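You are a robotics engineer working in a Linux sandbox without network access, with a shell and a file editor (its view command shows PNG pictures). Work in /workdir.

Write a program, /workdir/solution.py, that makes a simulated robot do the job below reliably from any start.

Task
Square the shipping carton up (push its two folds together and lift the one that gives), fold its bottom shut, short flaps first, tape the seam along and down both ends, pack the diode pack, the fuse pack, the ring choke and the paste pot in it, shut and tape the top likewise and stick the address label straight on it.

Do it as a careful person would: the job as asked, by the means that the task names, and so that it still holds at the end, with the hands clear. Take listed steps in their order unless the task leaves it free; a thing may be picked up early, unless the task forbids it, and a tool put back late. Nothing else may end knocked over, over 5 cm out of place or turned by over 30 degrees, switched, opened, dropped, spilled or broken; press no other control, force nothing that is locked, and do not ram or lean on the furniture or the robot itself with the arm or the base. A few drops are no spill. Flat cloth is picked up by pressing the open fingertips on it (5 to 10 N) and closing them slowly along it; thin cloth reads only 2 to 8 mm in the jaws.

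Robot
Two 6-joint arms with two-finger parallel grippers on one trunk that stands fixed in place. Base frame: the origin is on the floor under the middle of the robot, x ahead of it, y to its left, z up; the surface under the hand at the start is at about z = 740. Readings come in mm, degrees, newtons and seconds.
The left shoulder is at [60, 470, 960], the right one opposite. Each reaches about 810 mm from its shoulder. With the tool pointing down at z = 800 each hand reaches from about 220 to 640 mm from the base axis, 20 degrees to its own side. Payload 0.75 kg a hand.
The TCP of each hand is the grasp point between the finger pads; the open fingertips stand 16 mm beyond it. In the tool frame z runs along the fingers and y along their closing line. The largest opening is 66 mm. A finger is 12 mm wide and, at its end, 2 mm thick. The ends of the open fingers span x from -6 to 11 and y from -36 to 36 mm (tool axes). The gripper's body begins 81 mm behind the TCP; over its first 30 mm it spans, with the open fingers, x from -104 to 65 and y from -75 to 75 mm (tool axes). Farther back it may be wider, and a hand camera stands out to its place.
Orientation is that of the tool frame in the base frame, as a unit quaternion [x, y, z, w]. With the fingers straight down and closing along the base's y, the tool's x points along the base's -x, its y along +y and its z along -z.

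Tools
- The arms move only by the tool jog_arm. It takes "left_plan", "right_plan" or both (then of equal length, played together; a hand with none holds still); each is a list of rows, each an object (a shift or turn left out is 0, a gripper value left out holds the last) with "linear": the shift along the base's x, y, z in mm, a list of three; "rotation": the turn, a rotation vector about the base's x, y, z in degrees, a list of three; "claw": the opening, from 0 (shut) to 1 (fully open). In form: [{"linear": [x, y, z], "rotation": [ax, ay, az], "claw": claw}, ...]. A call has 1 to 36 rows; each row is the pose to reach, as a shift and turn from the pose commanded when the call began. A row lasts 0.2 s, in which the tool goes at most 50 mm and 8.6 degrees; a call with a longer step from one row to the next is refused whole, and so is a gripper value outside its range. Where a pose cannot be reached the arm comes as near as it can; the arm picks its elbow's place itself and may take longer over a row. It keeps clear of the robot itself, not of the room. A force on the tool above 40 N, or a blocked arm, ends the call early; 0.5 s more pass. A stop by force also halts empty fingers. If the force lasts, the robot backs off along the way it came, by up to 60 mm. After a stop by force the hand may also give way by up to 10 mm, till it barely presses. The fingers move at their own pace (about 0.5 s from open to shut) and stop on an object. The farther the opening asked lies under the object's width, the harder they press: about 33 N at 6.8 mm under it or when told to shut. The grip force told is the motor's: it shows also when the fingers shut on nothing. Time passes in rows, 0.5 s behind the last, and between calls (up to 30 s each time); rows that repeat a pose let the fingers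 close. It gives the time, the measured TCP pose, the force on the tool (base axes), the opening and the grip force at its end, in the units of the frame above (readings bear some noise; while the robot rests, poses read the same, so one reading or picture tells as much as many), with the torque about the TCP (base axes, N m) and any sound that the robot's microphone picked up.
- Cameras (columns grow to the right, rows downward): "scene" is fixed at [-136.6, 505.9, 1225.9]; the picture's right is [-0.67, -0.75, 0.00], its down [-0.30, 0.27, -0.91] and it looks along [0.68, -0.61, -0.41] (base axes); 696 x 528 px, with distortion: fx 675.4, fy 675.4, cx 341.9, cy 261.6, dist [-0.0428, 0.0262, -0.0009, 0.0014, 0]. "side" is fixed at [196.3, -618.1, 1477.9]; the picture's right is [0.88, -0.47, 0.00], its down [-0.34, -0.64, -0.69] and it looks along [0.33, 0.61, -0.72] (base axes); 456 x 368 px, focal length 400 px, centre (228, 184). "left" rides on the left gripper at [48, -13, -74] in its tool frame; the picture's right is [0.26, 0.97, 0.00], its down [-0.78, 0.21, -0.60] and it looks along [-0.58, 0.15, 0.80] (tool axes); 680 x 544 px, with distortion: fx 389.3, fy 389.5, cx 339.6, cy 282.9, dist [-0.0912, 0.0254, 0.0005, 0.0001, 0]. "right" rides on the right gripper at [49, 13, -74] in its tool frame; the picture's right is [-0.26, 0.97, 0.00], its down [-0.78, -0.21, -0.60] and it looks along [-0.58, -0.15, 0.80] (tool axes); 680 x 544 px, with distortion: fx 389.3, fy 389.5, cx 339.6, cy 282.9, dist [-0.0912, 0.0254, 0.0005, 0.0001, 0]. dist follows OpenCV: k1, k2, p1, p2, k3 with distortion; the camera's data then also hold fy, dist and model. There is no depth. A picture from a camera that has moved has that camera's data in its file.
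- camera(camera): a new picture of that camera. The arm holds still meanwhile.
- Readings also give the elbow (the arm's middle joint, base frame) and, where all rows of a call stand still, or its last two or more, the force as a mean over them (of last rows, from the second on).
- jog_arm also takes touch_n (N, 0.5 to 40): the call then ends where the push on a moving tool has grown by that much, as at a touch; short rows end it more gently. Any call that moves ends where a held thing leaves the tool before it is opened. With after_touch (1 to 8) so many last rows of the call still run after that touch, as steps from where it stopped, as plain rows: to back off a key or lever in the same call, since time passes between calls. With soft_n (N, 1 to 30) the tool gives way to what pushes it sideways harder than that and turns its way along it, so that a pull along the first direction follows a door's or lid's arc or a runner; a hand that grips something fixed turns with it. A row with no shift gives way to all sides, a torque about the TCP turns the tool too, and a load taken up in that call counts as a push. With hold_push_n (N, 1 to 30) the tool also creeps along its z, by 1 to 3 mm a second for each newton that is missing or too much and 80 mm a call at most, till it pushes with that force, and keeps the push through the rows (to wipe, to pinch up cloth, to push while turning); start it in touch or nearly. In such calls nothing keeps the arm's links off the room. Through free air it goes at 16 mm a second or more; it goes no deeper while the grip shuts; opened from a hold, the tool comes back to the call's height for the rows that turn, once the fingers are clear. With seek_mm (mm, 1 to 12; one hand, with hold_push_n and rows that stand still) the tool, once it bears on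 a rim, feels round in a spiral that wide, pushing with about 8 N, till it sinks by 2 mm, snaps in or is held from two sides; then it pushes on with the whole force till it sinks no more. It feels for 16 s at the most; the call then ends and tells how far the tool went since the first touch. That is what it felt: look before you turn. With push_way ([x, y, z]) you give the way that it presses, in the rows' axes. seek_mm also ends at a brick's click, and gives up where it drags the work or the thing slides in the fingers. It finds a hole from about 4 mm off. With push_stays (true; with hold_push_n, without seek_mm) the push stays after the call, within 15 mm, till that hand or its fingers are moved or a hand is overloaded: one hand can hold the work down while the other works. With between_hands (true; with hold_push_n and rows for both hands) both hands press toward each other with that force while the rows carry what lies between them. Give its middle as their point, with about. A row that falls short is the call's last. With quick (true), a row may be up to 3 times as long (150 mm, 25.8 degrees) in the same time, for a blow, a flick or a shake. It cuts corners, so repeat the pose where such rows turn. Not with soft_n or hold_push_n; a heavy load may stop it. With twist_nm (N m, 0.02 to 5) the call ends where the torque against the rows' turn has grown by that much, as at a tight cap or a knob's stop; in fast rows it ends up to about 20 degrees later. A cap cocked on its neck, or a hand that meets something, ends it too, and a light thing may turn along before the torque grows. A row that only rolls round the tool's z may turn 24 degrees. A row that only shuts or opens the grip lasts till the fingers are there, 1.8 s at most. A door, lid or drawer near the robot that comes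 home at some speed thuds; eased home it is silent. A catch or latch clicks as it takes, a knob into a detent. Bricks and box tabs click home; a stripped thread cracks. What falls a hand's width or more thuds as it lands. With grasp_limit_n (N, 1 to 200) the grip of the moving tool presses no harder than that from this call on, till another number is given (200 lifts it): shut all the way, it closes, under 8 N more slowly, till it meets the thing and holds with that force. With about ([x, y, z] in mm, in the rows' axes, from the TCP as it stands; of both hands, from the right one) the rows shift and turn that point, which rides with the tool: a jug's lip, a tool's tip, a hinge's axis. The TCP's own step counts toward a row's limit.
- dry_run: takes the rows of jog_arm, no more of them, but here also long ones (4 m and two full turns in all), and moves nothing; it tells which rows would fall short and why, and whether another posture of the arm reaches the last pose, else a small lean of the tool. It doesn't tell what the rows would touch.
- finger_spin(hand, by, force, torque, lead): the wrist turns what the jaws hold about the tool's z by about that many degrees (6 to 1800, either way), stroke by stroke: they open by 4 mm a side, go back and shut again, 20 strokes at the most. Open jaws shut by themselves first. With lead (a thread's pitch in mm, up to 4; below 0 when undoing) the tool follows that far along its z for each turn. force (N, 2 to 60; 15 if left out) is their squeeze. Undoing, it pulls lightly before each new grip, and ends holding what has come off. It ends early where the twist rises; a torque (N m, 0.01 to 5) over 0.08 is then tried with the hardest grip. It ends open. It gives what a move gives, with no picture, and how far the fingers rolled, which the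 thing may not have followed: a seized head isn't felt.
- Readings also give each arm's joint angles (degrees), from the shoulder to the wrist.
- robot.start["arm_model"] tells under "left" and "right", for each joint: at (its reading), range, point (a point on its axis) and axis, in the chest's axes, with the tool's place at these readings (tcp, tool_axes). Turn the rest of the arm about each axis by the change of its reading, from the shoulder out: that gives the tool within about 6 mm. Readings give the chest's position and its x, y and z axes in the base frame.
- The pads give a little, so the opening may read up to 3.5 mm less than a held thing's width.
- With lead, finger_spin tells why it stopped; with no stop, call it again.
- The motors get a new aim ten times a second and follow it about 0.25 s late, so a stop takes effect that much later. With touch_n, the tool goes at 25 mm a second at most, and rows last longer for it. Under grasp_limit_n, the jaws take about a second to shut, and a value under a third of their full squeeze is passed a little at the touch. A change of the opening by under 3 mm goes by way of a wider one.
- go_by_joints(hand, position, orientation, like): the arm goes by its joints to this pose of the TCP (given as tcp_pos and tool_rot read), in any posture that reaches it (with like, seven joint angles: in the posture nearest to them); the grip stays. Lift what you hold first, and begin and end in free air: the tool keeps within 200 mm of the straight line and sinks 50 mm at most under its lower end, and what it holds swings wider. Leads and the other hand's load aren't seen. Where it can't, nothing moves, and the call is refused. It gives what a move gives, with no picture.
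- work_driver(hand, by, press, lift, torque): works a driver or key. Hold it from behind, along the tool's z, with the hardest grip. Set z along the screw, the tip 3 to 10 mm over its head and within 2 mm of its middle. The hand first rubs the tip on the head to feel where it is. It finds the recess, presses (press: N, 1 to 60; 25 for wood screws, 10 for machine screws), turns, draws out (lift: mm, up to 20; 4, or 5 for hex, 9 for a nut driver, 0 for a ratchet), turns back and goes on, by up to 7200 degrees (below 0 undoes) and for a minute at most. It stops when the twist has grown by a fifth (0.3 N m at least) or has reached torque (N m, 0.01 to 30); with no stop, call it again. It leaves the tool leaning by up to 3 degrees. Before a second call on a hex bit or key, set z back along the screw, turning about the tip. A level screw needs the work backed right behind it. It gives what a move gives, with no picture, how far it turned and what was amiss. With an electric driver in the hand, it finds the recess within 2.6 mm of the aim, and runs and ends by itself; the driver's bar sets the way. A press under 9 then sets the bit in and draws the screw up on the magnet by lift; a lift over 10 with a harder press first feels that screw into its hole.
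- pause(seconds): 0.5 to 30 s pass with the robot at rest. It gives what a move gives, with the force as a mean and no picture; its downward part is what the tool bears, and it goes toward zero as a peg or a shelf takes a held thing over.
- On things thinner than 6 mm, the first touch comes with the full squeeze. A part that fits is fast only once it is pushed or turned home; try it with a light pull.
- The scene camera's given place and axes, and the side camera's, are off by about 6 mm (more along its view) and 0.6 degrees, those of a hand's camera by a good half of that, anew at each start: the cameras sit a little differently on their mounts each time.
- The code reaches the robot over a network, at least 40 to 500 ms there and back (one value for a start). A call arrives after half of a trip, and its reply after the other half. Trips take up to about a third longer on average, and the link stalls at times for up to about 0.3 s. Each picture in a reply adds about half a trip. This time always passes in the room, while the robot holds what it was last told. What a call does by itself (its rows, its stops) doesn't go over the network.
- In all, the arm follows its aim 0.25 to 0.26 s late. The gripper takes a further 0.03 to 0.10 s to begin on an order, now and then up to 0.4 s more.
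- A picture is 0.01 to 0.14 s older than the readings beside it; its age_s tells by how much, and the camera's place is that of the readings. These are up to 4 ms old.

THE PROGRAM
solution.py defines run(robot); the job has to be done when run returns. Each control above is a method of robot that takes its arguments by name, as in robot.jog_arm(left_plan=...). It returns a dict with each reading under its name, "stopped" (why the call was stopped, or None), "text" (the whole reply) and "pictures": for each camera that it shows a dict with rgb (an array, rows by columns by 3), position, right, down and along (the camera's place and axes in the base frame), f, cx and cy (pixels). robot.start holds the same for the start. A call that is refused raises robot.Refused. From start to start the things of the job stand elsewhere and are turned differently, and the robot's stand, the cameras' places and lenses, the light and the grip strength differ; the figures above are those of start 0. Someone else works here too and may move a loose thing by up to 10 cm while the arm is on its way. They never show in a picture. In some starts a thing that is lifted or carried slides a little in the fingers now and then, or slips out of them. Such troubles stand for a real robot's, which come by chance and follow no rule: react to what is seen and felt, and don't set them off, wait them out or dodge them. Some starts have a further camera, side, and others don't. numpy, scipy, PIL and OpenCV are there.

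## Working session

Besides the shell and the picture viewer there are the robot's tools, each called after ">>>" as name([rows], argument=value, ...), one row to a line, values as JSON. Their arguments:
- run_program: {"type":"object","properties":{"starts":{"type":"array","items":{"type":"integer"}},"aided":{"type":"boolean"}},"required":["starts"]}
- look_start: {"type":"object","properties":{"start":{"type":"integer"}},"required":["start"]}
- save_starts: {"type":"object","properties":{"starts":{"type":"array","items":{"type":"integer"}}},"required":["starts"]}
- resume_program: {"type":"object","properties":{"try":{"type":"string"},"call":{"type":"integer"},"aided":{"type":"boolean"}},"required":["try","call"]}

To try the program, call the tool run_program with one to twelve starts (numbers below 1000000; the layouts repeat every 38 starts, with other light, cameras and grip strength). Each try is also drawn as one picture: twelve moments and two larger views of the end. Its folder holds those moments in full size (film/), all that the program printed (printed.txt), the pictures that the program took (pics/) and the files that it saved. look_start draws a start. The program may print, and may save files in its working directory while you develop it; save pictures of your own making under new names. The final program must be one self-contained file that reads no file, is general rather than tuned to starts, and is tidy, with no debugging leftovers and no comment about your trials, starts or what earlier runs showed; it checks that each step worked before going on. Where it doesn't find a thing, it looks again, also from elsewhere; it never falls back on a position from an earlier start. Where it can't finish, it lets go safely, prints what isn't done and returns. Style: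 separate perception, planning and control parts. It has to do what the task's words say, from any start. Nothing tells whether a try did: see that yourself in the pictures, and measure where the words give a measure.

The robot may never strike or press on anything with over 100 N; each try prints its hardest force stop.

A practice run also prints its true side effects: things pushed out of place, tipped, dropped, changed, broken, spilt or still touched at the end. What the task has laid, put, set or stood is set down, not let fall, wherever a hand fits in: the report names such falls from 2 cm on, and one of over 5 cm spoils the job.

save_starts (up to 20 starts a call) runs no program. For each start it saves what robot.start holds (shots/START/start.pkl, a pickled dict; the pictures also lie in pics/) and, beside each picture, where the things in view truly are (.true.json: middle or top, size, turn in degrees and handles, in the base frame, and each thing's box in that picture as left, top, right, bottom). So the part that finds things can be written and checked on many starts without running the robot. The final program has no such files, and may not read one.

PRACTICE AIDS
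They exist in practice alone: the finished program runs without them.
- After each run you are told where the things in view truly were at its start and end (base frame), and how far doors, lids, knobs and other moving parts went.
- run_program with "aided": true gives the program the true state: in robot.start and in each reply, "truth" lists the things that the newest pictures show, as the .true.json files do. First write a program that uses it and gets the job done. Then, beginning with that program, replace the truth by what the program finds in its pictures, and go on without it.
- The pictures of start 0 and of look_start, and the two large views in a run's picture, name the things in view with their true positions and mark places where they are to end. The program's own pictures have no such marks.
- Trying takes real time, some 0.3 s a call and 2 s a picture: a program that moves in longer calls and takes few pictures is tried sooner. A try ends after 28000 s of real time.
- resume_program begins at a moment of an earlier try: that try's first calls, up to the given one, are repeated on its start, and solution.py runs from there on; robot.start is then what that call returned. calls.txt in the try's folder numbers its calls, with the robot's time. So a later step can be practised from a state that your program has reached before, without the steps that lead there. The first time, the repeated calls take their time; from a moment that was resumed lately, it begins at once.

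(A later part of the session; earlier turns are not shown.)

```bash
cd /workdir && cat prog/a_geometry.py prog/b_models.py
```

```text
"""Squares a flat carton, tapes its bottom, packs four goods, tapes the top and labels it.

The parts, in order: geometry and kinematics, models of the things, perception, planning,
control, and the job itself. Lengths are in mm, angles in degrees, forces in newtons.
"""
import contextlib
import functools
import itertools
from dataclasses import dataclass, field, replace

import cv2
import numpy as np
from scipy.sparse import coo_matrix
from scipy.sparse.csgraph import connected_components
from scipy.spatial.transform import Rotation


class Trouble(Exception):
    """A step did not go as it should."""


# ======================================================================================
# Geometry and kinematics
# ======================================================================================

X, Y, Z = np.eye(3)
WORLD = np.eye(4)


def sin(angle):
    return np.sin(np.radians(angle))


def cos(angle):
    return np.cos(np.radians(angle))


def atan2(y, x):
    return np.degrees(np.arctan2(y, x))


def wrap(angle, period=360):
    """The angle brought into the period around zero."""
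    return (angle + period / 2) % period - period / 2


def unit(vector):
    return np.asarray(vector, float) / np.linalg.norm(vector)


def heading(azimuth):
    return np.array([cos(azimuth), sin(azimuth), 0.0])


def turn(axis, angle):
    """Rotation matrix, or stack of them, about the axis 0, 1 or 2."""
    angle = np.asarray(angle, float)
    i, j = (axis + 1) % 3, (axis + 2) % 3
    matrix = np.zeros(angle.shape + (3, 3))
    matrix[..., axis, axis] = 1
    matrix[..., i, i] = matrix[..., j, j] = cos(angle)
    matrix[..., j, i] = sin(angle)
    matrix[..., i, j] = -matrix[..., j, i]
    return matrix


def rot_x(angle):
    return turn(0, angle)


def rot_y(angle):
    return turn(1, angle)


def rot_z(angle):
    return turn(2, angle)


def from_rotvec(vector):
    return cv2.Rodrigues(np.radians(np.asarray(vector, float)))[0]


def to_rotvec(matrix):
    return Rotation.from_matrix(matrix).as_rotvec(degrees=True)


def axes_from(z, x):
    """Rotation with the given z axis and with its x axis as near to x as can be."""
    z = unit(z)
    x = unit(x - np.dot(x, z) * z)
    return np.column_stack([x, np.cross(z, x), z])


def leaning(azimuth, lean, roll):
    """Tool axes: fingers down, the wrist leaning toward the azimuth; at roll 0 the camera is below."""
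    return rot_z(azimuth) @ rot_y(lean) @ np.diag([1.0, -1.0, -1.0]) @ rot_z(roll)


def pose(rotation=None, position=(0, 0, 0)):
    matrix = np.eye(4)
    if rotation is not None:
        matrix[:3, :3] = rotation
    matrix[:3, 3] = position
    return matrix


def flat_pose(x, y, z, yaw):
    return pose(rot_z(yaw), (x, y, z))


def yaw_of(frame):
    return atan2(frame[1, 0], frame[0, 0])


def inverse(frame):
    return pose(frame[:3, :3].T, -frame[:3, :3].T @ frame[:3, 3])


def apply(frame, points):
    return np.asarray(points, float) @ frame[:3, :3].T + frame[:3, 3]


def shifted(frame, shift):
    return pose(frame[:3, :3], frame[:3, 3] + shift)


def backed(tool, length):
    """The tool's pose drawn back along its fingers."""
    return shifted(tool, -length * tool[:3, 2])


def blend(start, end, share):
    rotation = from_rotvec(share * to_rotvec(end[:3, :3] @ start[:3, :3].T)) @ start[:3, :3]
    return pose(rotation, start[:3, 3] + share * (end[:3, 3] - start[:3, 3]))


def apart(a, b):
    """Distance and angle between two poses."""
    cosine = (np.trace(a[:3, :3].T @ b[:3, :3]) - 1) / 2
    return np.linalg.norm(a[:3, 3] - b[:3, 3]), np.degrees(np.arccos(np.clip(cosine, -1, 1)))


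HANDS = ('left', 'right')
OTHER = {'left': 'right', 'right': 'left'}
SIDE = {'left': -1, 'right': 1}
SHOULDER = {'left': np.array([60.0, 470, 960]), 'right': np.array([60.0, -470, 960])}
UPPER_ARM = np.array([59.55, 0, 300])
FOREARM, WRIST_TO_TCP, FULL_GAP = 300.0, 199.75, 66.0
JOINT_LOW = np.array([-175, -104, 2, -175, 0, -175.0])    # the wrist is kept on one side of its singularity
JOINT_HIGH = np.array([175, 70, 178, 175, 126, 175.0])
FINGERTIP = np.array([3, 0, 16.0])


def links(hand, joints):
    """Rotations behind each joint, the elbow and the wrist, for one posture or a stack of them."""
    joints = np.asarray(joints, float)
    rotations, rotation = [], np.eye(3)
    for k, axis in enumerate((2, 1, 1, 2, 1, 2)):
        rotation = rotation @ turn(axis, joints[..., k] * (SIDE[hand] if axis == 2 else 1))
        rotations.append(rotation)
    elbow = SHOULDER[hand] + rotations[1] @ UPPER_ARM
    return rotations, elbow, elbow + FOREARM * rotations[2][..., 2]


def forward(hand, joints):
    rotations, _, wrist = links(hand, joints)
    return pose(rotations[5], wrist + WRIST_TO_TCP * rotations[5][:, 2])


def joint_axes(hand, joints):
    """A point on each joint's axis, the axes' directions, and the TCP."""
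    r, elbow, wrist = links(hand, joints)
    side = SIDE[hand]
    points = np.array([SHOULDER[hand], SHOULDER[hand], elbow, wrist, wrist, wrist])
    axes = np.array([side * r[0][:, 2], r[1][:, 1], r[2][:, 1], side * r[3][:, 2], r[4][:, 1], side * r[5][:, 2]])
    return points, axes, wrist + WRIST_TO_TCP * r[5][:, 2]


def jacobian(hand, joints):
    """The TCP's motion, in metres and radians, for a radian of each joint."""
    points, axes, tcp = joint_axes(hand, joints)
    return np.vstack([np.cross(axes, tcp - points).T / 1000, axes.T])


def postures(hand, tools):
    """Joint angles for a stack of tool poses; rows of NaN where a pose is out of reach."""
    tools = np.asarray(tools, float)
    wrist = tools[..., :3, 3] - WRIST_TO_TCP * tools[..., :3, 2] - SHOULDER[hand]
    upper, crook = np.linalg.norm(UPPER_ARM), atan2(UPPER_ARM[0], UPPER_ARM[2])
    cosine = ((wrist ** 2).sum(-1) - upper ** 2 - FOREARM ** 2) / (2 * upper * FOREARM)
    bend = np.degrees(np.arccos(np.where(np.abs(cosine) <= 1, cosine, np.nan)))
    swing = atan2(wrist[..., 1], wrist[..., 0])
    pitch = (atan2(np.hypot(wrist[..., 0], wrist[..., 1]), wrist[..., 2])
             - atan2(FOREARM * sin(bend), upper + FOREARM * cos(bend)))
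    m = np.swapaxes(rot_z(swing) @ rot_y(pitch + bend), -1, -2) @ tools[..., :3, :3]
    side = SIDE[hand]
    return np.stack([side * swing, pitch - crook, bend + crook, side * atan2(m[..., 1, 2], m[..., 0, 2]),
                     np.degrees(np.arccos(np.clip(m[..., 2, 2], -1, 1))),
                     side * atan2(m[..., 2, 1], -m[..., 2, 0])], -1)


def with_tip_at(rotation, point, tip=FINGERTIP):
    """Tool pose that puts a point of the fingers on a point in the room."""
    return pose(rotation, point - rotation @ np.asarray(tip, float))


def touching(rotation, point, normal, gap=0.0):
    """Tool pose whose foremost fingertip corner lies in the face through point with that normal."""
    local = rotation.T @ normal
    lead = 5 * abs(local[0]) + (gap / 2 + 2) * abs(local[1])
    return with_tip_at(rotation, point + lead * normal)
from a_geometry import *


# ======================================================================================
# Models of the robot and the things. A block is a frame and its three half sizes.
# ======================================================================================

CORNERS = np.array(list(itertools.product((-1, 1), repeat=3)), float)
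MOUNT = {'left': pose(axes_from((-0.5763, 0.1522, 0.803), np.array((0.2565, 0.9666, 0))), (48.4, -12.8, -73.9)),
         'right': pose(axes_from((-0.5763, -0.1522, 0.803), np.array((-0.2565, 0.9666, 0))), (48.4, 12.8, -73.9))}
NO_BALLS = np.zeros((0, 4))


def block(frame, low, high):
    low, high = np.asarray(low, float), np.asarray(high, float)
    return frame @ pose(None, (low + high) / 2), np.abs(high - low) / 2


def corners(solid):
    return apply(solid[0], CORNERS * solid[1])


def balls_in(low, high, radius):
    """Rows of x, y, z and radius that fill a box."""
    axes = [np.linspace(a + radius, b - radius, int(np.ceil((b - a - 2 * radius) / (1.25 * radius))) + 1)
            if b - a > 2 * radius else [(a + b) / 2] for a, b in zip(low, high)]
    centres = np.stack(np.meshgrid(*axes), -1).reshape(-1, 3)
    return np.column_stack([centres, np.full(len(centres), radius)])


def moved_balls(frame, balls):
    return np.column_stack([apply(frame, balls[:, :3]), balls[:, 3]])


@functools.cache
def finger_balls(gap):
    slices = ((13, -3, 9, 4), (6, -4, 10, 6), (-2, -6, 11, 9), (-12, -9, 14, 13), (-25, -14, 18, 18),
              (-42, -18, 22, 22), (-64, -25, 29, 27))
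    return np.vstack([balls_in((low, side * (gap + thick) / 2, z), (high, side * (gap + thick) / 2, z), max(thick / 2, 3))
                      for z, low, high, thick in slices for side in (-1, 1)])


@functools.cache
def body_balls(hand):
    camera = 13 * SIDE[hand]
    return np.vstack([balls_in((-24, -78, -97), (24, 78, -97), 17), balls_in((-5, 0, -215), (-5, 0, -100), 36),
                      balls_in((33, camera - 21, -86), (66, camera + 21, -86), 16),
                      balls_in((25, camera, -105), (55, camera, -105), 14),
                      balls_in((-108, -27, -117), (-35, 27, -117), 22)])


def arm_balls(hand, joints, tool_balls):
    """Centres and radii of the tool's balls, then of the forearm's, for a posture or a stack of them."""
    rotations, elbow, wrist = links(hand, joints)
    tcp = wrist + WRIST_TO_TCP * rotations[5][..., 2]
    share = np.linspace(0, 1, 8)[:, None]
    forearm = elbow[..., None, :] * (1 - share) + wrist[..., None, :] * share
    tool = tcp[..., None, :] + tool_balls[:, :3] @ np.swapaxes(rotations[5], -1, -2)
    return np.concatenate([tool, forearm], -2), np.append(tool_balls[:, 3], (62, 55, 45, 40, 40, 40, 38, 40))


LENGTH, WIDTH, HEIGHT, FLAP, BOARD = 200.0, 140.0, 91.0, 70.0, 3.5
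SHORT_HINGE, LONG_HINGE = 42.0, 45.5
OUTER = np.array([LENGTH + 2 * BOARD, WIDTH + 2 * BOARD, HEIGHT + 2 * BOARD]) / 2
UPRIGHT, SHUT, FLAT = (0, 0, 0, 0), (90, 90, 90, 90), 2.0
LYING = pose(rot_x(90), (0, 0, OUTER[1]))


@dataclass(frozen=True)
class Carton:
    """The frame lies in the middle of the squared carton, x along the seam, z toward the flaps in work.

    skew is the angle between the walls. up and down hold the flaps' angles from straight out,
    for the walls at +x, -x, +y and -y.
    """
    frame: np.ndarray
    skew: float = 90.0
    up: tuple = UPRIGHT
    down: tuple = UPRIGHT

    def walls(self):
        """For each wall: a frame on its inner face with x outward, its half length and its hinges' height."""
        slant = WIDTH * heading(self.skew)
        base = np.array([0, -WIDTH / 2, 0])
        places = ((base + X * LENGTH / 2 + slant / 2, self.skew - 90), (base - X * LENGTH / 2 + slant / 2, self.skew + 90),
                  (base + slant, 90), (base, -90))
        return [(self.frame @ flat_pose(*middle, yaw), half, hinge) for (middle, yaw), half, hinge in
                zip(places, (WIDTH / 2, WIDTH / 2, LENGTH / 2, LENGTH / 2), (SHORT_HINGE,) * 2 + (LONG_HINGE,) * 2)]

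    def blocks(self):
        return [(self.frame @ frame, half) for frame, half in carton_blocks(self.skew, self.up, self.down)]

    def boards(self):
        solids = []
        for (wall, half, hinge), up, down in zip(self.walls(), self.up, self.down):
            solids.append(block(wall, (0, -half, -hinge), (BOARD, half, hinge)))
            for end, angle in ((1, up), (-1, down)):
                flap = wall @ pose(rot_y(-end * angle), (0, 0, end * hinge))
                solids.append(block(flap, (0, 1.5 - half, 0), (BOARD, half - 1.5, end * FLAP)))
        return solids

    def flap(self, index, angle):
        """A frame on the hinge of an up flap at that angle: x out of its outer face, z toward its edge."""
        wall, _, hinge = self.walls()[index]
        return wall @ pose(rot_y(-angle), (0, 0, hinge))

    def points(self):
        """Points spread over the boards."""
        spread = np.array([(0, y, z) for y in np.linspace(-1, 1, 7) for z in (-1, -0.33, 0.33, 1)])
        return np.vstack([apply(frame, spread * half) for frame, half in self.blocks()])

    @property
    def middle(self):
        return apply(self.frame, WIDTH / 2 * (heading(self.skew) - Y))

    @property
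    def standing(self):
        return self.frame[2, 2] > 0.5

    @property
    def lying(self):
        return self.frame[2, 1] > 0.5

    @property
    def pinchable(self):
        return self.skew > 45 and self.frame[2, 2] > -0.5 and max(self.up[2:]) < 15

    @property
    def top(self):
        return self.frame[2, 3] + OUTER[2]

    @property
    def loose(self):
        """Whether the walls can still swing, with no flap folded between them."""
        return max(self.up + self.down) < 45

    def covers(self, point):
        return (np.abs(apply(inverse(self.frame), point)[:2]) < OUTER[:2]).all()

    def at(self, frame):
        return replace(self, frame=frame)

    def skewed(self, skew):
        """The same carton with its walls swung; one that lies keeps its lowest wall, any other its middle."""
        carton = replace(self, skew=float(np.clip(skew, FLAT, 135)))
        return carton if self.lying else carton.at(shifted(self.frame, self.middle - carton.middle))

    def moved(self, shift, swing):
        """The same carton, turned about the vertical through its middle and shifted."""
        return self.at(pose(rot_z(swing), self.middle + shift) @ shifted(self.frame, -self.middle))

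    def on(self, table):
        """The same carton, raised or lowered to rest on the table."""
        return self.at(shifted(self.frame, Z * (table - min(corners(solid)[:, 2].min() for solid in self.blocks()))))

    def footing(self):
        """For a carton that lies on its wall: a frame under that wall's middle, x toward the right fold, z up."""
        return self.frame @ inverse(LYING)


@functools.lru_cache(200)
def carton_blocks(skew, up, down):
    return Carton(WORLD, skew, up, down).boards()


def flat_carton(middle):
    return Carton(middle @ pose(None, (-WIDTH / 2, 0, 0)) @ LYING, FLAT)


# The tape gun's frame lies in its roller: x from the handle to the nose, z along the roller.
GUN_HALF = 29.0
GUN_WEIGHT, GUN_MIDDLE = 5.0, np.array([-113, 43, 0.0])
GUN_BLOCKS = (((-162, 4, -29), (-52, 114, 29)), ((-296, 20, -29), (-160, 44, 20)), ((-60, -14, -29), (14, 40, 35)))
GUN_BALLS = np.vstack([balls_in((-296, 21, -14), (-160, 43, 14), 13), balls_in((-60, -12, -29), (12, 12, 40), 12),
                       balls_in((-50, 12, -29), (-8, 30, 29), 9),
                       [(-107 + 36 * cos(a), 59 + 36 * sin(a), z, 20) for a in range(0, 360, 30) for z in (-9, 9)]])
ROLLER = 12.5

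FEEDER_SIZE = np.array([118, 120, 75.0])
LABEL_SIZE = np.array([114, 76.0])
TRAY_SIZE = np.array([210, 170, 12.0])
TRAY_FLOOR = 5.0
GOODS = {'diode pack': np.array([80, 45, 28.0]), 'fuse pack': np.array([60, 40, 30.0]),
         'ring choke': np.array([46, 46, 22.0]), 'paste pot': np.array([46, 46, 30.0])}
ROUND = ('ring choke', 'paste pot')


def standing(frame, size):
    """The block of a thing whose frame lies in the middle of its foot."""
    return block(frame, size * (-0.5, -0.5, 0), size * (0.5, 0.5, 1))


def load_balls(name, grip):
    """The balls, in the tool's frame, of a thing that is held at the pose grip in its own frame."""
    if name == 'label':
        return np.array([(0, 0, 30, 45.0), (0, -45, 50, 45)])
    size = GOODS.get(name)
    return moved_balls(inverse(grip), GUN_BALLS if size is None else balls_in(size * (-0.5, -0.5, 0), size * (0.5, 0.5, 1), 10))


@dataclass
class Scene:
    """What is known of the room. Until a part of it is seen, a generous block stands for it."""
    table: float = 741.0
    edge: np.ndarray = field(default_factory=lambda: flat_pose(280, -475, 741, 0))
    card: list = field(default_factory=lambda: [block(WORLD, (630, -600, 740), (900, 500, 1020))])
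    carton: Carton = None
    gun: np.ndarray = None
    feeder: np.ndarray = None
    label: np.ndarray = None
    tray: np.ndarray = None
    goods: dict = field(default_factory=dict)

    def solids(self):
        found = {'table': [block(self.edge, (0, -600, -100), (900, 1500, 0))], 'card': self.card,
                 'stand': [block(WORLD, (-300, -700, 600), (170, 700, 835))]
                 + [block(pose(None, place), (-55, -55, -130), (55, 55, 25)) for place in SHOULDER.values()]}
        if self.carton is not None:
            found['carton'] = self.carton.blocks()
        if self.gun is not None:
            found['gun'] = [block(self.gun, *extent) for extent in GUN_BLOCKS]
        if self.feeder is not None:
            found['feeder'] = [standing(self.feeder, FEEDER_SIZE)]
        if self.label is not None:
            found['label'] = [standing(self.label, np.append(LABEL_SIZE, 2))]
        if self.tray is not None:
            found['tray'] = [standing(self.tray, TRAY_SIZE)]
        found.update({name: [standing(frame, GOODS[name])] for name, frame in self.goods.items()})
        if self.feeder is None or self.carton is None:
            found['unseen'] = [block(WORLD, (240, -800, 740), (900, 500, self.table + 90))]
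        return found

    def floor_at(self, point):
        on_tray = (np.abs(apply(inverse(self.tray), point)[:2]) < TRAY_SIZE[:2] / 2).all()
        return self.table + TRAY_FLOOR * on_tray

    def take(self, name):
        """The thing is in a hand now."""
        if name in GOODS:
            self.goods.pop(name, None)
        else:
            setattr(self, name, None)

    def lose(self, name, frame):
        """The thing has left the hand at that frame, and lies about there."""
        below = flat_pose(*frame[:2, 3], self.floor_at(frame[:3, 3]) + GUN_HALF * (name == 'gun'), atan2(-frame[0, 1], frame[1, 1]))
        if name in GOODS:
            self.goods[name] = below
        else:
            setattr(self, name, below)

    def only(self, *names):
        return [solid for name in names for solid in self.solids()[name]]

    def blocks(self, *spared):
        return [solid for name, solids in self.solids().items() if name not in spared for solid in solids]
```

```bash
cd /workdir && cat prog/d_planning.py prog/e_control.py
```

```text
from b_models import *


# ======================================================================================
# Planning: clearances, free ways, and the choice among ways to hold the hand
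# ======================================================================================

JOINT_WEIGHT = np.array([1.5, 1.5, 1.2, 0.5, 0.6, 0.3])
AMPLE = 20.0           # a margin beyond which one way is as safe as another
STANDOFF = 45.0
FREE_ELBOW, LOADED_ELBOW = 48.0, 62.0    # a straighter arm reads its own weight as an overload


def block_gaps(centres, radii, blocks):
    """For each posture the least distance between its balls and the blocks."""
    least = np.full(centres.shape[:-2], np.inf)
    if centres.size == 0:
        return least
    cloud = centres.reshape(-1, 3)
    low, high = cloud.min(0) - 120, cloud.max(0) + 120
    for frame, half in blocks:
        reach = np.abs(frame[:3, :3]) @ half
        if (frame[:3, 3] - reach < high).all() and (frame[:3, 3] + reach > low).all():
            beyond = np.abs((centres - frame[:3, 3]) @ frame[:3, :3]) - half
            outside = np.maximum(beyond, 0)
            distance = np.sqrt(np.einsum('...i,...i', outside, outside))
            least = np.minimum(least, (np.where(distance > 0, distance, -5) - radii).min(-1))
    return least


def ball_gaps(centres, radii, others, other_radii):
    """For each posture the least distance between its balls and some other balls."""
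    square = (centres ** 2).sum(-1)[..., None] + (others ** 2).sum(-1) - 2 * centres @ others.T
    return ((np.sqrt(np.maximum(square, 0)) - other_radii).min(-1) - radii).min(-1)


def joint_margin(joints, elbow=FREE_ELBOW):
    """How far each posture keeps from the joints' ends, the wrist's singularity and a straight elbow."""
    low = JOINT_LOW + (0, 0, elbow - 12, 0, 6, 0)
    return np.nan_to_num(np.minimum(joints - low, JOINT_HIGH - joints).min(-1) - 5, nan=-99)


@dataclass
class Reach:
    """What a hand has to keep clear of along a row of poses.

    The whole hand clears the blocks; only its body clears those of near, which holds a list of
    blocks for each pose; other holds the other arm's balls for each pose.
    """
    hand: str
    blocks: list
    near: list = None
    gap: float = 0
    load: np.ndarray = field(default_factory=lambda: NO_BALLS)
    elbow: float = FREE_ELBOW
    other: list = None

    def margins(self, ways, steps=None):
        """The least margin, in mm or degrees, of each of several equally long rows of tool poses."""
        joints = postures(self.hand, np.array(ways))
        margin = joint_margin(joints, self.elbow).min(-1)
        margin[np.nan_to_num(np.abs(np.diff(joints, axis=1))).max((1, 2), initial=0) > 150] = -99
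        chosen = np.flatnonzero(margin > -10)
        front = np.vstack([finger_balls(round(self.gap)), self.load])
        for column, step in enumerate(steps or range(joints.shape[1])):
            centres, radii = arm_balls(self.hand, joints[chosen, column], np.vstack([front, body_balls(self.hand)]))
            gaps = block_gaps(centres, radii, self.blocks)
            if self.near:
                gaps = np.minimum(gaps, block_gaps(centres[:, len(front):], radii[len(front):], self.near[step]))
            if self.other:
                gaps = np.minimum(gaps, ball_gaps(centres, radii, *self.other[step]))
            margin[chosen] = np.minimum(margin[chosen], gaps)
            chosen = chosen[margin[chosen] > -10]
        return margin

    def best(self, tool, samples, options, standoff=0):
        """Of the options, each a cost and a value, the one whose poses tool(value, *sample) leave most margin.

        The hand comes in and leaves along its fingers by standoff. Returns the margin less the
        cost, and the function tool with that value filled in.
        """
        steps = [0, *range(len(samples)), len(samples) - 1]
        backs = np.zeros((len(steps), 1))
        backs[[0, -1]] = standoff
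        kept = slice(None) if standoff else slice(1, -1)
        best, options = (-np.inf, -np.inf, None), sorted(options, key=lambda option: option[0])
        for first in range(0, len(options), 24):
            costs, values = zip(*options[first:first + 24])
            if AMPLE - costs[0] <= best[0]:
                break
            ways = np.array([[tool(value, *sample) for sample in samples] for value in values])[:, steps]
            ways[..., :3, 3] -= backs * ways[..., :3, 2]
            margins = self.margins(ways[:, kept], steps[kept])
            scores = np.where(margins < 0, margins - 10, np.maximum(np.minimum(margins, AMPLE) - costs, margins / 10))
            pick = int(np.argmax(scores + margins / 100))
            best = max(best, (scores[pick], margins[pick], values[pick]), key=lambda found: found[:2])
        return best[0], functools.partial(tool, best[2])


def free_way(hand, start, goal, tool_balls, blocks, other, rng, berth=20.0):
    """Postures to pass through from start to goal; the berth shrinks only where an end lies closer."""
    def gaps(joints):
        centres, radii = arm_balls(hand, joints, tool_balls)
        return np.minimum(block_gaps(centres, radii, blocks), ball_gaps(centres, radii, *other))

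    def span(difference):
        return np.linalg.norm(difference * JOINT_WEIGHT, axis=-1)

    ends = np.array([start, goal])
    end_gaps = gaps(ends)

    def clear(a, b):
        joints = np.linspace(a, b, int(span(b - a) / 2) + 2)[1:]
        needed = np.minimum(berth, (end_gaps - 1 + 1.5 * span(joints[:, None] - ends)).min(1))
        return gaps(joints) > needed

    def grow(tree, toward):
        """Extends the tree; tells whether it grew and whether it got there."""
        nearest = int(np.argmin(span(np.array([node for node, _ in tree]) - toward)))
        node = tree[nearest][0]
        free = clear(node, toward)
        count = len(free) if free.all() else int(np.argmin(free)) - 1
        if count > 0:
            tree.append((node + (toward - node) * count / len(free), nearest))
        return count > 0, count == len(free)

    def to_root(tree):
        index, nodes = len(tree) - 1, []
        while index is not None:
            node, index = tree[index]
            nodes.append(node)
        return nodes

    def shortened(way):
        for _ in range(40):
            along = np.append(0, np.cumsum(span(np.diff(way, axis=0))))
            cut = np.sort(rng.uniform(-0.15, 1.15, 2).clip(0, 1)) * along[-1]
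            a, b = np.array([np.interp(cut, along, joint) for joint in way.T]).T
            if ((along > cut[0]) & (along < cut[1])).any() and clear(a, b).all():
                way = np.vstack([way[along < cut[0]], a, b, way[along > cut[1]]])
        return way

    if clear(start, goal).all():
        return ends
    trees = ([(start, None)], [(goal, None)])
    low = np.maximum(ends.min(0) - (25, 55, 10, 50, 50, 50), np.minimum(JOINT_LOW + (10, 10, 50, 10, 16, 10), ends.min(0)))
    high = np.minimum(ends.max(0) + (25, 10, 45, 50, 50, 50), np.maximum(JOINT_HIGH - 10, ends.max(0)))
    for attempt in range(300):
        first, second = trees[attempt % 2], trees[1 - attempt % 2]
        nearby = (first[rng.integers(len(first))][0] + rng.normal(0, 9, 6) / JOINT_WEIGHT).clip(low, high)
        if grow(first, nearby if attempt % 6 > 3 else low + rng.random(6) * (high - low))[0] and grow(second, first[-1][0])[1]:
            return shortened(np.array(to_root(trees[0])[::-1] + to_root(trees[1])[1:]))
    if berth > 6:
        return free_way(hand, start, goal, tool_balls, blocks, other, rng, berth / 2)
    raise Trouble(f'no free way for the {hand} arm')


def joint_rows(hand, way):
    """The way cut into postures that lie one row apart."""
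    rows = []
    for a, b in zip(way, way[1:]):
        for count in itertools.count(max(int(np.abs(b - a).max() / 10), 1)):
            part = np.linspace(a, b, count + 1)
            tools = [forward(hand, joints) for joints in part]
            if (np.max([apart(p, q) for p, q in zip(tools, tools[1:])], axis=0) < (30, 6.5)).all():
                break
        rows += list(part[1:])
    return rows
from c_perception import *
from d_stages import *


# ======================================================================================
# Control: soft joints, so each aim is offset by sag, friction and the push that is wanted
# ======================================================================================

SAG = np.array([0, 0.13, 0.12, 0.7, 0.3, 0])        # degrees for each N m of the arm's own weight
LAG = np.array([0.12, 0.7, 0.42, 0.15, 0.2, 0.1])   # degrees by which friction holds a joint back
GIVE = np.array([0.7, 0.13, 0.12, 0.7, 0.3, 6])     # degrees for each N m from outside
ROWS_A_CALL, ROW_LIMIT = 36, (48, 8.3)


class Stopped(Trouble):
    """The robot ended a move early."""


def own_weight(hand, joints):
    """The torques that gravity puts on the joints."""
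    points, axes, tcp = joint_axes(hand, joints)
    middles = ((points[1] + points[2]) / 2, (points[2] + points[3]) / 2, points[3] + 70 * unit(tcp - points[3]))
    torques = np.zeros(6)
    for middle, mass, carriers in zip(middles, (0.8, 0.9, 0.8), (2, 3, 6)):
        moments = np.cross(middle - points[:carriers], -9.81e-3 * mass * Z)
        torques[:carriers] += (axes[:carriers] * moments).sum(1)
    return torques


def wrench(force=(0, 0, 0), moment=(0, 0, 0)):
    return np.append(force, moment).astype(float)


class Arm:
    """One arm's calibration, readings and aim. Joint angles are true ones: readings plus offsets."""

    def __init__(self, hand, reply):
        self.hand = hand
        self.offsets, self.mount, self.tint = np.zeros(6), MOUNT[hand], None
        self.release()
        self.read(reply)
        self.opening = self.gap
        self.let_be()

    def read(self, reply):
        """Takes the readings in; the pose, which is told more finely, refines the joint angles."""
        hand = self.hand
        joints = np.delete(np.array(reply[hand + '_joint angles'], float), 2)
        tool = forward(hand, joints)
        rotation = Rotation.from_quat(reply[hand + '_tool_rot']).as_matrix() @ tool[:3, :3].T
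        error = np.append((reply[hand + '_tcp_pos'] - tool[:3, 3]) / 1000, np.radians(to_rotvec(rotation)))
        motion = jacobian(hand, joints)
        weighted = motion.T * np.repeat((5.0, 0.35), 3) ** 2
        self.readings = joints + np.degrees(np.linalg.solve(weighted @ motion + np.eye(6), weighted @ error))
        self.gap = reply[hand + '_finger_gap']
        self.force, self.moment = np.array(reply[hand + '_ft_force']), np.array(reply[hand + '_moment'])

    @property
    def joints(self):
        return self.readings + self.offsets

    @property
    def tool(self):
        return forward(self.hand, self.joints)

    @property
    def goal(self):
        return forward(self.hand, self.target)

    @property
    def camera(self):
        return self.tool @ self.mount

    def tool_balls(self, gap=None):
        return np.vstack([finger_balls(round(self.opening if gap is None else gap)), self.load, body_balls(self.hand)])

    def balls(self):
        return arm_balls(self.hand, self.target, self.tool_balls())

    def aim(self, joints, slack, push):
        """The pose to command so that the arm rests in this posture and pushes as wanted."""
        joints = joints - self.offsets
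        return forward(self.hand, joints - SAG * own_weight(self.hand, joints) + LAG * slack
                       + GIVE * (jacobian(self.hand, joints).T @ push))

    def let_be(self):
        """Takes the place where the arm is as its aim, as the robot does after a stop."""
        self.target, self.slack, self.push = self.joints, np.zeros(6), wrench()
        self.command = self.aim(self.joints, self.slack, self.push)

    def ease(self):
        """Makes the place where the arm is its goal, so that with the next move it pushes no more."""
        with_gun = self.held and self.held[0] == 'gun'
        self.target, self.push = self.joints, gun_wrench(self.tool, 0 * Z) if with_gun else wrench()

    def observe(self, gain):
        """Corrects the idea of the commanded pose by where the free arm has come to rest."""
        self.command = blend(self.command, self.aim(self.joints, self.slack, self.push), gain)

    def hold(self, name, grip):
        self.held, self.load = (name, grip), load_balls(name, grip)

    def release(self):
        self.held, self.load = None, NO_BALLS

    def recalibrate(self, offsets, mount, tint):
        self.target = self.target + offsets - self.offsets
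        self.offsets, self.mount, self.tint = offsets, mount, tint


def holds(arm):
    """Whether the jaws stand as far apart as the held thing is thick; a label is too thin to tell."""
    name = arm.held[0]
    return name == 'label' or arm.gap > (GOODS[name][2] - 8 if name in GOODS else 9)


def playable(steps, commands):
    """The hands' steps, each ending in its aim, with more put in where an aim lies too far from the last."""
    finer, last = {hand: [] for hand in steps}, commands
    for row in zip(*steps.values()):
        aims = {hand: step[-1] for hand, step in zip(steps, row)}
        parts = int(max((np.array(apart(last[hand], aims[hand])) / ROW_LIMIT).max() for hand in steps)) + 1
        for hand, step in zip(steps, row):
            finer[hand] += [(*step[:-1], blend(last[hand], aims[hand], (k + 1) / parts)) for k in range(parts)]
        last = aims
    return finer


class Rig:
    """Both arms and the cameras."""

    def __init__(self, robot, scene):
        self.robot, self.scene = robot, scene
        self.arms = {hand: Arm(hand, robot.start) for hand in HANDS}
        self.heard = ''
        self.rng = np.random.default_rng(0)

    def __getitem__(self, hand):
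        return self.arms[hand]

    def take(self, reply):
        if 'left_tcp_pos' in reply:
            for arm in self.arms.values():
                arm.read(reply)
        self.heard += ''.join(line for line in reply['text'].splitlines() if line.startswith('heard'))
        return reply

    def play(self, rows, gaps=None, pushes=None):
        """Plays postures for one or both hands, while the pushes go over to the new ones."""
        gaps, pushes = gaps or {}, pushes or {}
        count = max(map(len, rows.values()))
        steps = {}
        for hand, way in rows.items():
            arm = self[hand]
            arm.opening = gaps.get(hand, arm.opening)
            last, slack, steps[hand] = arm.target, arm.slack, []
            wanted = np.append(pushes.get(hand, arm.push), np.zeros(3))[:6]
            for joints, push in zip(list(way) + [way[-1]] * (count - len(way)), np.linspace(arm.push, wanted, count + 1)[1:]):
                slack, last = np.clip(slack + (joints - last) / 0.12, -1, 1), joints
                steps[hand].append((joints, slack, push, arm.aim(joints, slack, push)))
        steps = playable(steps, {hand: self[hand].command for hand in rows})
        for first in range(0, max(map(len, steps.values())), ROWS_A_CALL):
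            plans = {}
            for hand in rows:
                arm, part = self[hand], steps[hand][first:first + ROWS_A_CALL]
                claw = {'claw': min(gaps[hand] / FULL_GAP, 1.0)} if hand in gaps else {}
                plans[hand + '_plan'] = [dict(linear=(aim[:3, 3] - arm.command[:3, 3]).tolist(), **claw,
                                              rotation=to_rotvec(aim[:3, :3] @ arm.command[:3, :3].T).tolist())
                                         for *_, aim in part]
            reply = self.take(self.robot.jog_arm(**plans))
            for hand in rows:
                arm = self[hand]
                arm.target, arm.slack, arm.push, arm.command = steps[hand][first:first + ROWS_A_CALL][-1]
            if reply['stopped'] or 'out of reach' in reply['text']:
                for hand in HANDS if reply['stopped'] else rows:
                    self[hand].let_be()
                raise Stopped(reply['stopped'] or 'out of reach')

    def move(self, step=20, turning=6, hold=0, gaps=None, pushes=None, **goals):
        """Straight moves through a pose or a list of poses for each hand, in step with each other."""
        goals = {hand: way if isinstance(way, list) else [way] for hand, way in goals.items()}
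        legs = max(map(len, goals.values()))
        goals = {hand: [self[hand].goal] + way + way[-1:] * (legs - len(way)) for hand, way in goals.items()}
        tools = {hand: [] for hand in goals}
        for leg in range(legs):
            spans = np.array([apart(way[leg], way[leg + 1]) for way in goals.values()]) / (step, turning)
            count = max(int(np.ceil(spans.max() - 0.01)), 1)
            for hand, way in goals.items():
                tools[hand] += [blend(way[leg], way[leg + 1], k / count) for k in range(1, count + 1)]
        rows = {hand: postures(hand, way + way[-1:] * hold) for hand, way in tools.items()}
        for hand, way in rows.items():
            if not np.abs(np.diff(np.vstack([self[hand].target, way]), axis=0)).max() < 90:
                raise Trouble(f'the {hand} arm cannot follow a straight way')
        self.play(rows, gaps, pushes)

    def stay(self, rows, gaps=None, pushes=None):
        """Changes openings or pushes on the spot."""
        self.play({hand: [self[hand].target] * rows for hand in {*(gaps or ()), *(pushes or ())}}, gaps, pushes)

    def travel(self, hand, goal, gap=None, spared=(), hold=0):
        """Goes through free air to a pose or a posture."""
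        arm = self[hand]
        goal = np.asarray(goal, float) if np.ndim(goal) == 1 else postures(hand, goal)
        if not np.isfinite(goal).all():
            raise Trouble(f'a pose is out of the {hand} arm\'s reach')
        balls = arm.tool_balls(None if gap is None else max(gap, arm.opening))
        way = free_way(hand, arm.target, goal, balls, self.scene.blocks(*spared), self[OTHER[hand]].balls(), self.rng)
        self.play({hand: joint_rows(hand, way) + [goal] * hold}, None if gap is None else {hand: gap})
        arm.observe(0.4)

    def settle(self, *hands, within=1.5, tries=3):
        """Brings free hands closer to their goals."""
        for _ in range(tries):
            rows = {}
            for hand in hands:
                arm = self[hand]
                distance, angle = apart(arm.tool, arm.goal)
                if distance > within or angle > 0.8:
                    arm.observe(1)
                    rows[hand], arm.target = [arm.target] * 2, arm.joints
            if not rows:
                return
            self.play(rows)

    def feel_down(self, *hands):
        """Lowers the hands until something holds each of them back."""
        for _ in range(7):
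            sinking = [hand for hand in hands if (self[hand].tool - self[hand].goal)[2, 3] < 3.5]
            if not sinking:
                return
            self.move(step=3, hold=2, **{hand: shifted(self[hand].goal, -4 * Z) for hand in sinking})
        raise Trouble('the fingertips do not meet the bench')

    def wait(self, seconds):
        self.take(self.robot.pause(seconds=seconds))

    def picture(self, hand):
        picture = self.take(self.robot.camera(camera=hand))['pictures'][hand]
        balls = [np.column_stack(arm_balls(arm.hand, arm.joints, arm.tool_balls(arm.gap))) for arm in self.arms.values()]
        view = View(hand, picture, self[hand].readings, self[hand].camera, np.vstack(balls))
        view.seen &= view.covered(np.vstack([moved_balls(arm.tool, arm.load) for arm in self.arms.values()])) == 0
        return view if self[hand].tint is None else view.balance(self[hand].tint)
```

```bash
cd /workdir && sed -n 1,340p prog/d_stages.py
```

```text
from d_planning import *


# ======================================================================================
# Planning of the steps: where the carton is to stand, and how each hand meets it
# ======================================================================================

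ENOUGH = 12.0
ROLLS = tuple(range(-180, 180, 30))
TIP = np.array([(x, y, 16.0) for x in (-2, 8) for y in (-2, 2)])
SHANK = np.array([(x, y, 0.0) for x in (-6, 11) for y in (-8, 8)])


@dataclass
class Plan:
    """For each hand a function that gives its pose, and how safe the whole is; below 0 it is not."""
    score: float
    tools: dict

    def poses(self, *sample):
        return {hand: tool(*sample) for hand, tool in self.tools.items()}

    def ways(self, samples):
        return {hand: [tool(*sample) for sample in samples] for hand, tool in self.tools.items()}


@dataclass
class Wish:
    """One hand's part in a step: its pose as tool(value, *sample), and the values to choose from."""
    hand: str
    tool: object
    options: list
    gap: float = 0
    elbow: float = FREE_ELBOW
    load: np.ndarray = field(default_factory=lambda: NO_BALLS)
    standoff: float = STANDOFF


def plan_hands(scene, samples, cartons, *wishes, touched=('carton', 'table')):
    """Chooses for one hand after the other. cartons holds the carton's state at each sample, or is None."""
    fixed = scene.only(*(name for name in touched if name != 'carton' and name not in scene.goods))
    near = [fixed + (carton.blocks() if carton else []) for carton in cartons or [None] * len(samples)]
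    plan, other = Plan(AMPLE, {}), None
    for wish in wishes:
        reach = Reach(wish.hand, scene.blocks(*touched), near, wish.gap, wish.load, wish.elbow, other)
        score, plan.tools[wish.hand] = reach.best(wish.tool, samples, wish.options, wish.standoff)
        plan.score = min(plan.score, score)
        if score < -20:
            return Plan(score, {rest.hand: functools.partial(rest.tool, rest.options[0][1]) for rest in wishes} | plan.tools)
        balls = np.vstack([finger_balls(round(wish.gap)), wish.load, body_balls(wish.hand)])
        other = [arm_balls(wish.hand, joints, balls) for joints in postures(wish.hand, plan.ways(samples)[wish.hand])]
    return plan


@functools.cache
def stances(azimuths, leans, rolls=ROLLS):
    """Tool axes to choose from, each with a cost; the first azimuth and the first lean cost nothing."""
    return [(abs(azimuth - azimuths[0]) / 20 + abs(lean - leans[0]) / 6, leaning(azimuth, lean, roll))
            for azimuth in azimuths for lean in leans for roll in rolls]


def lowest(tool):
    return apply(tool, TIP)[:, 2].min()


def toward_shoulder(hand, point):
    return atan2(*(SHOULDER[hand] - point)[1::-1])


def clearance(scene, cartons):
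    """The least distance between the carton, in any of these states, and the other things or the bench's edge."""
    points = np.array([carton.points() for carton in cartons])
    gaps = block_gaps(points, 0, scene.blocks('carton', 'table', 'stand'))
    inward = (points - scene.edge[:3, 3]) @ scene.edge[:3, 0]
    return np.minimum(gaps, np.where(points[..., 2] < scene.table + 5, inward + 15, np.inf).min(1))


def passage(scene, way):
    """The clearance along a way; as much as is lacking at its start is forgiven until it has left there."""
    gaps = clearance(scene, way)
    return (gaps + max(ENOUGH - gaps[0], 0) * np.linspace(1.5, 0, len(way)).clip(0, 1)).min()


def slides(start, goal):
    """Ways over the bench: shifting and turning at once, shifting first, or turning first."""
    swing, shift = wrap(yaw_of(goal.frame) - yaw_of(start.frame)), goal.middle - start.middle
    even = np.linspace(0, 1, 7)
    early, late = (2 * even).clip(0, 1), (2 * even - 1).clip(0, 1)
    return [[start.moved(along * shift, around * swing) for along, around in zip(*shares)]
            for shares in ((even, even), (early, late), (late, early))]


def best_slide(scene, start, goal):
    best = (-np.inf, None)
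    for way in slides(start, goal):
        if best[0] < ENOUGH:
            best = max(best, (passage(scene, way), way), key=lambda pair: pair[0])
    return best


def best_place(carton, seeds, scores, moving=4.0):
    """Where the least of scores(carton there) is highest; any move from the present place has a cost.

    seeds are rows of x, y and yaw for the carton's middle. Returns that score and the carton there.
    """
    here = np.append(carton.middle[:2], yaw_of(carton.frame))
    best = {'value': -np.inf}

    def consider(place):
        change = place - here
        there = carton.moved(np.append(change[:2], 0), change[2]) if change.any() else carton
        cost = moving * change.any() + np.hypot(*change[:2]) / 150 + abs(change[2]) / 60
        score = ENOUGH
        for part in itertools.chain([ENOUGH], scores(there)):
            score = min(score, part)
            value = score - cost - 30 * (score < 0)
            if value <= best['value']:
                return False
        best.update(value=value, score=score, carton=there, place=place)
        return True

    for place in [here] + [np.array(seed, float) for seed in seeds]:
        consider(place)
    for size in (1, 0.5):
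        steps = size * np.vstack([np.diag((24, 24, 10)), np.diag((-24, -24, -10))])
        for _ in range(6):
            if not any(consider(best['place'] + step) for step in steps):
                break
    return best['score'], best['carton']


def grid(xs, ys, yaws):
    return list(itertools.product(xs, ys, yaws))


def plan_look(scene, hand, mount, other, point, azimuth, elevation, distance, steady):
    """A pose from which the hand's camera sees the point from about that side; if steady, at just that elevation."""
    def tool(value):
        swing, rise, far, roll = value
        ray = -(heading(azimuth + swing) * cos(elevation + rise) + Z * sin(elevation + rise))
        camera = axes_from(ray, np.cross(ray, heading(azimuth + swing) - Z)) @ rot_z(roll) @ rot_x(-15)
        return pose(camera, point - ray * distance * far) @ inverse(mount)

    options = [(abs(swing) / 8 + abs(rise) / 4 + abs(far - 1) * 20 + abs(roll) / 40, (swing, rise, far, roll))
               for swing in (-50, -25, 0, 25, 50) for rise in ((0,) if steady else (-24, -12, 0, 12)) for far in (0.8, 1, 1.3, 1.7)
               for roll in (-90, -45, 0, 45, 90, 180)]
    score, tool = Reach(hand, scene.blocks(), gap=FULL_GAP, other=[other]).best(tool, [()], options)
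    return Plan(score, {hand: tool})


def plan_retreat(scene, hand, tool, gap, load, other):
    """A pose a little farther from everything, or None if the hand is clear."""
    reach = Reach(hand, scene.blocks(), gap=gap, load=load, other=[other] * 2)
    if reach.margins([[tool]])[0] > ENOUGH:
        return None
    away = unit((tool[:3, 3] - (scene.carton.middle if scene.carton else SHOULDER[OTHER[hand]])) * (1, 1, 0) + 1e-6)
    goals = [shifted(tool, 45 * unit(way)) for way in (-tool[:3, 2], Z - tool[:3, 2], Z, away + Z, away)]
    margins = reach.margins([[goal] for goal in goals]) + reach.margins([[blend(tool, goal, 0.4)] for goal in goals])
    return goals[int(np.argmax(margins + (4, 3, 4, 0, 0)))] if margins.max() > -60 else None


# ---- Squaring up. In the carton's footing the left fold lies at x = -100 and the right one at +240.

def plan_drag(scene, way, hands):
    """Fingertips that press on the flat carton and take it along."""
    def wish(hand):
        along = 40 if len(hands) == 1 else {'left': -75, 'right': 150}[hand]
        azimuth = toward_shoulder(hand, apply(way[0].footing(), along * X))

        def tool(stance, carton):
            return touching(rot_z(azimuth) @ stance, apply(carton.footing(), (along, 0, 10)), Z)
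        return Wish(hand, tool, stances((0, -30, 30), (15, 30, 42, 52), (-180, -90, 0, 90)))
    return plan_hands(scene, [(carton,) for carton in way[::2]], None, *map(wish, hands))


def leading(stance):
    """The fingertip's corner that leads along -x, and its height above the lowest one."""
    corners_ = TIP @ stance.T
    index = np.argmin(corners_[:, 0] - 1e-3 * corners_[:, 2])
    return TIP[index], corners_[index, 2] - corners_[:, 2].min()


@functools.cache
def fold_stances(hand):
    """The folds lock unless a corner of the fingertip meets them at the height of the hinge."""
    leans, rises = {'left': ((24, 32, 40), (2.6, 4.8)), 'right': ((19, 25, 32), (0, 6))}[hand]
    return [(cost, stance) for cost, stance in stances((0, -20, 20, -40, 40), leans)
            if (SHANK @ stance.T)[:, 0].min() > (TIP @ stance.T)[:, 0].min() + 1 and rises[0] <= leading(stance)[1] <= rises[1]]


def plan_opening(scene, carton):
    """The left fingertip rests on the bench at its fold; the right one follows the fold that rises."""
    footing = carton.footing()

    def left(stance, skew, out):
        corner, rise = leading(stance)
        return footing @ with_tip_at(rot_z(180) @ stance, np.array([-LENGTH / 2 - out, 0, rise]), corner)

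    def right(stance, skew, out):
        fold = np.array([LENGTH / 2 + WIDTH * cos(skew) + out, 0, BOARD + 0.8 + WIDTH * sin(skew)])
        return footing @ with_tip_at(stance, fold, leading(stance)[0])

    samples = [(FLAT, 12), (FLAT, -5), (30, -5), (60, -5), (20, 20)]
    return plan_hands(scene, samples, [replace(carton, skew=skew) for skew, _ in samples],
                      Wish('left', left, fold_stances('left'), elbow=LOADED_ELBOW, standoff=30),
                      Wish('right', right, fold_stances('right'), standoff=30))


def plan_overbend(scene, carton):
    """The left fingertip pins a flap of the lowest wall; the right one leads the right wall past the square."""
    footing = carton.footing()

    def left(value, angle, radius, off):
        stance, along = value
        return footing @ touching(stance, np.array([along, -106, BOARD]), Z)

    def right(stance, angle, radius, off):
        outward, normal = np.array([cos(angle), 0, sin(angle)]), np.array([sin(angle), 0, -cos(angle)])
        point = np.array([LENGTH / 2, -15, BOARD]) + radius * outward + off * normal
        return footing @ with_tip_at(stance, point, leading(stance)[0])

    pins = [(cost + (40 - along) / 15, (stance, along)) for along in (40, 5, -30)
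            for cost, stance in stances((-115, -135), (52, 45, 58), (-90, -60, -30, 0, 30, 60, 90))]
    samples = [(10, 165, BOARD), (30, 133, 17), (60, 133, 7), (90, 133, BOARD), (135, 133, BOARD), (60, 150, 30)]
    return plan_hands(scene, samples, [replace(carton, skew=skew) for skew in (21, 35, 62, 90, 135, 90)],
                      Wish('left', left, pins), Wish('right', right, fold_stances('right'), standoff=30))


def squaring_scores(scene, carton):
    yield clearance(scene, [replace(carton, skew=skew) for skew in (FLAT, 90, 135)]).min()
    yield plan_opening(scene, carton).score
    yield plan_overbend(scene, carton).score
    square = replace(carton, skew=90)
    yield max(plan_pinch(scene, carry_way(scene, square, stood_up(scene, square, x))).score for x in (390, 440))


# ---- Moving the squared carton

def stood_up(scene, carton, x):
    """The squared carton, that far ahead, after a quarter turn that brings its near flaps up."""
    return Carton(flat_pose(x, *carton.middle[1:], yaw_of(carton.frame)), carton.skew).on(scene.table)


def squeeze_frame(start, goal):
    """In the carton's frame: the middle between the fingertips, x toward the right hand's wall and z up.

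    For a quarter turn it lies low on the side that is to rise, so that the carton's own weight turns it.
    Also returns half the width there and the angle of that turn.
    """
    rotation = start.frame[:3, :3]
    axis = int(abs(rotation[1, 1]) > 0.6 * abs(rotation[1, 0]) and abs(rotation[2, 1]) < 0.5)
    up, rising = rotation[2].round(), goal.frame[2, :3].round()
    axes = axes_from(up, -np.sign(rotation[1, axis]) * np.eye(3)[axis])
    roll = atan2(rising @ axes[:, 1], rising @ up)
    return pose(axes, (rising * (84, 0, 62) - up * (48, 0, 62)) * (abs(roll) > 1)), OUTER[axis], roll


def carry_way(scene, start, goal):
    """The carton lifted, rolled about the line between the hands, and set down."""
    grip, _, roll = squeeze_frame(start, goal)
    first, last = (carton.frame @ pose(grip[:3, :3]) for carton in (start, goal))
    swing = wrap(yaw_of(last) - yaw_of(first))
    frames = [pose(rot_z(yaw_of(first) + share * swing) @ rot_x(share * roll) @ grip[:3, :3].T,
                   (1 - share) * first[:3, 3] + share * last[:3, 3]) for share in np.linspace(0, 1, 13)]
    lifts = np.interp(range(13), (0, 7, 10, 12), (3, 16, 16, 6)) * (abs(roll) > 1)
    return [start] + [start.at(frame).on(scene.table + lift) for frame, lift in zip(frames, lifts)] + [goal]


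def pivoting(rotation, point, normal):
    """Tool pose whose foremost fingertip corner, or the middle of such an edge, meets a face at the point."""
    depths = TIP @ rotation.T @ normal
    return with_tip_at(rotation, point, np.average(TIP, 0, np.exp((depths.min() - depths) / 0.4)))


def plan_carry(scene, start, goal):
    """A fingertip on each of two opposite walls. The right hand turns with the carton, so as not to brake it."""
    grip, half, roll = squeeze_frame(start, goal)
    way = carry_way(scene, start, goal)

    def left(value, carton, out):
        held = carton.frame @ grip
        follows, stance = value
        level = rot_z(yaw_of(held if follows else start.frame @ grip))
        return pivoting(level @ stance, apply(held, -(half + out) * X), -held[:3, 0])

    def right(stance, carton, out):
        return carton.frame @ grip @ pivoting(stance, (half + out) * X, X)

    turning = abs(wrap(yaw_of(goal.frame @ grip) - yaw_of(start.frame @ grip))) > 15
    rolls = (-180, -120, -60, 0, 60, 120)
    pivots = [(cost, (follows, stance)) for follows in ((1, 0) if turning else (1,))
              for cost, stance in stances((180, 160, 200, 140, 220), (45, 35, 55, 65), rolls)]
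    drivers = [(cost + abs(tilt) / 20, rot_x(tilt - roll / 2) @ stance) for tilt in (0, -15, 15, -30, 30)
               for cost, stance in stances((0,), (50, 40, 60), rolls)]
    cartons = [way[k] for k in (0, 0, 4, 7, 10, -1, -1)]
    plan = plan_hands(scene, list(zip(cartons, (20, 0, 0, 0, 0, 0, 20))), cartons,
                      Wish('left', left, pivots, standoff=30), Wish('right', right, drivers, standoff=30))
    return Plan(min(plan.score, passage(scene, way[1::2])), plan.tools)


def plan_tumble(scene, carton):
    """Where the carton is to be after the next quarter turn that brings its shut end down."""
    def scores(there):
        yield plan_carry(scene, carton, there).score
        if carton.standing:
            yield plan_carry(scene, there, tumbled(there, way)).score

    def tumbled(start, angle):
        return start.at(start.frame @ pose(rot_y(angle))).on(scene.table)

    found = []
    for way in (90, -90):
        if tumbled(carton, way).frame[2, 2] < 0.5:
            found.append(best_place(tumbled(carton, way), (), scores, 0))
    return max(found, key=lambda pair: pair[0])[1]


@functools.cache
def pinches(index):
    """Grips on the edge of a flap, in its frame, each with a cost."""
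    return [(abs(along) / 20 + abs(slant) / 15, pose(rot_x(slant) @ axes_from(-Z, side * Y), (BOARD / 2, along, FLAP - 15)))
            for along in ((0,) if index < 2 else (0, -40, 40)) for slant in (0, -18, 18, -35, 35, -50, 50) for side in (-1, 1)]


def plan_pinch(scene, way):
    """One hand holds a flap that stands straight out, and leads the carton along the way."""
    start = way[0]

    def tool(grip, carton):
        return carton.frame @ grip

    options = [(cost + 2 * (index < 2), inverse(start.frame) @ start.flap(index, 0) @ grip) for index in range(4)
               if abs(start.up[index]) < 15 and start.flap(index, 0)[2, 3] > scene.table + 40 for cost, grip in pinches(index)]
    return max((plan_hands(scene, [(carton,) for carton in way], way, Wish(hand, tool, options, 30)) for hand in HANDS[::-1]),
               key=lambda plan: plan.score)


def best_way(scene, start, goal):
    """The clearance on a way to the goal, and that way: over the bench, or with a quarter turn."""
    if start.standing == goal.standing:
```

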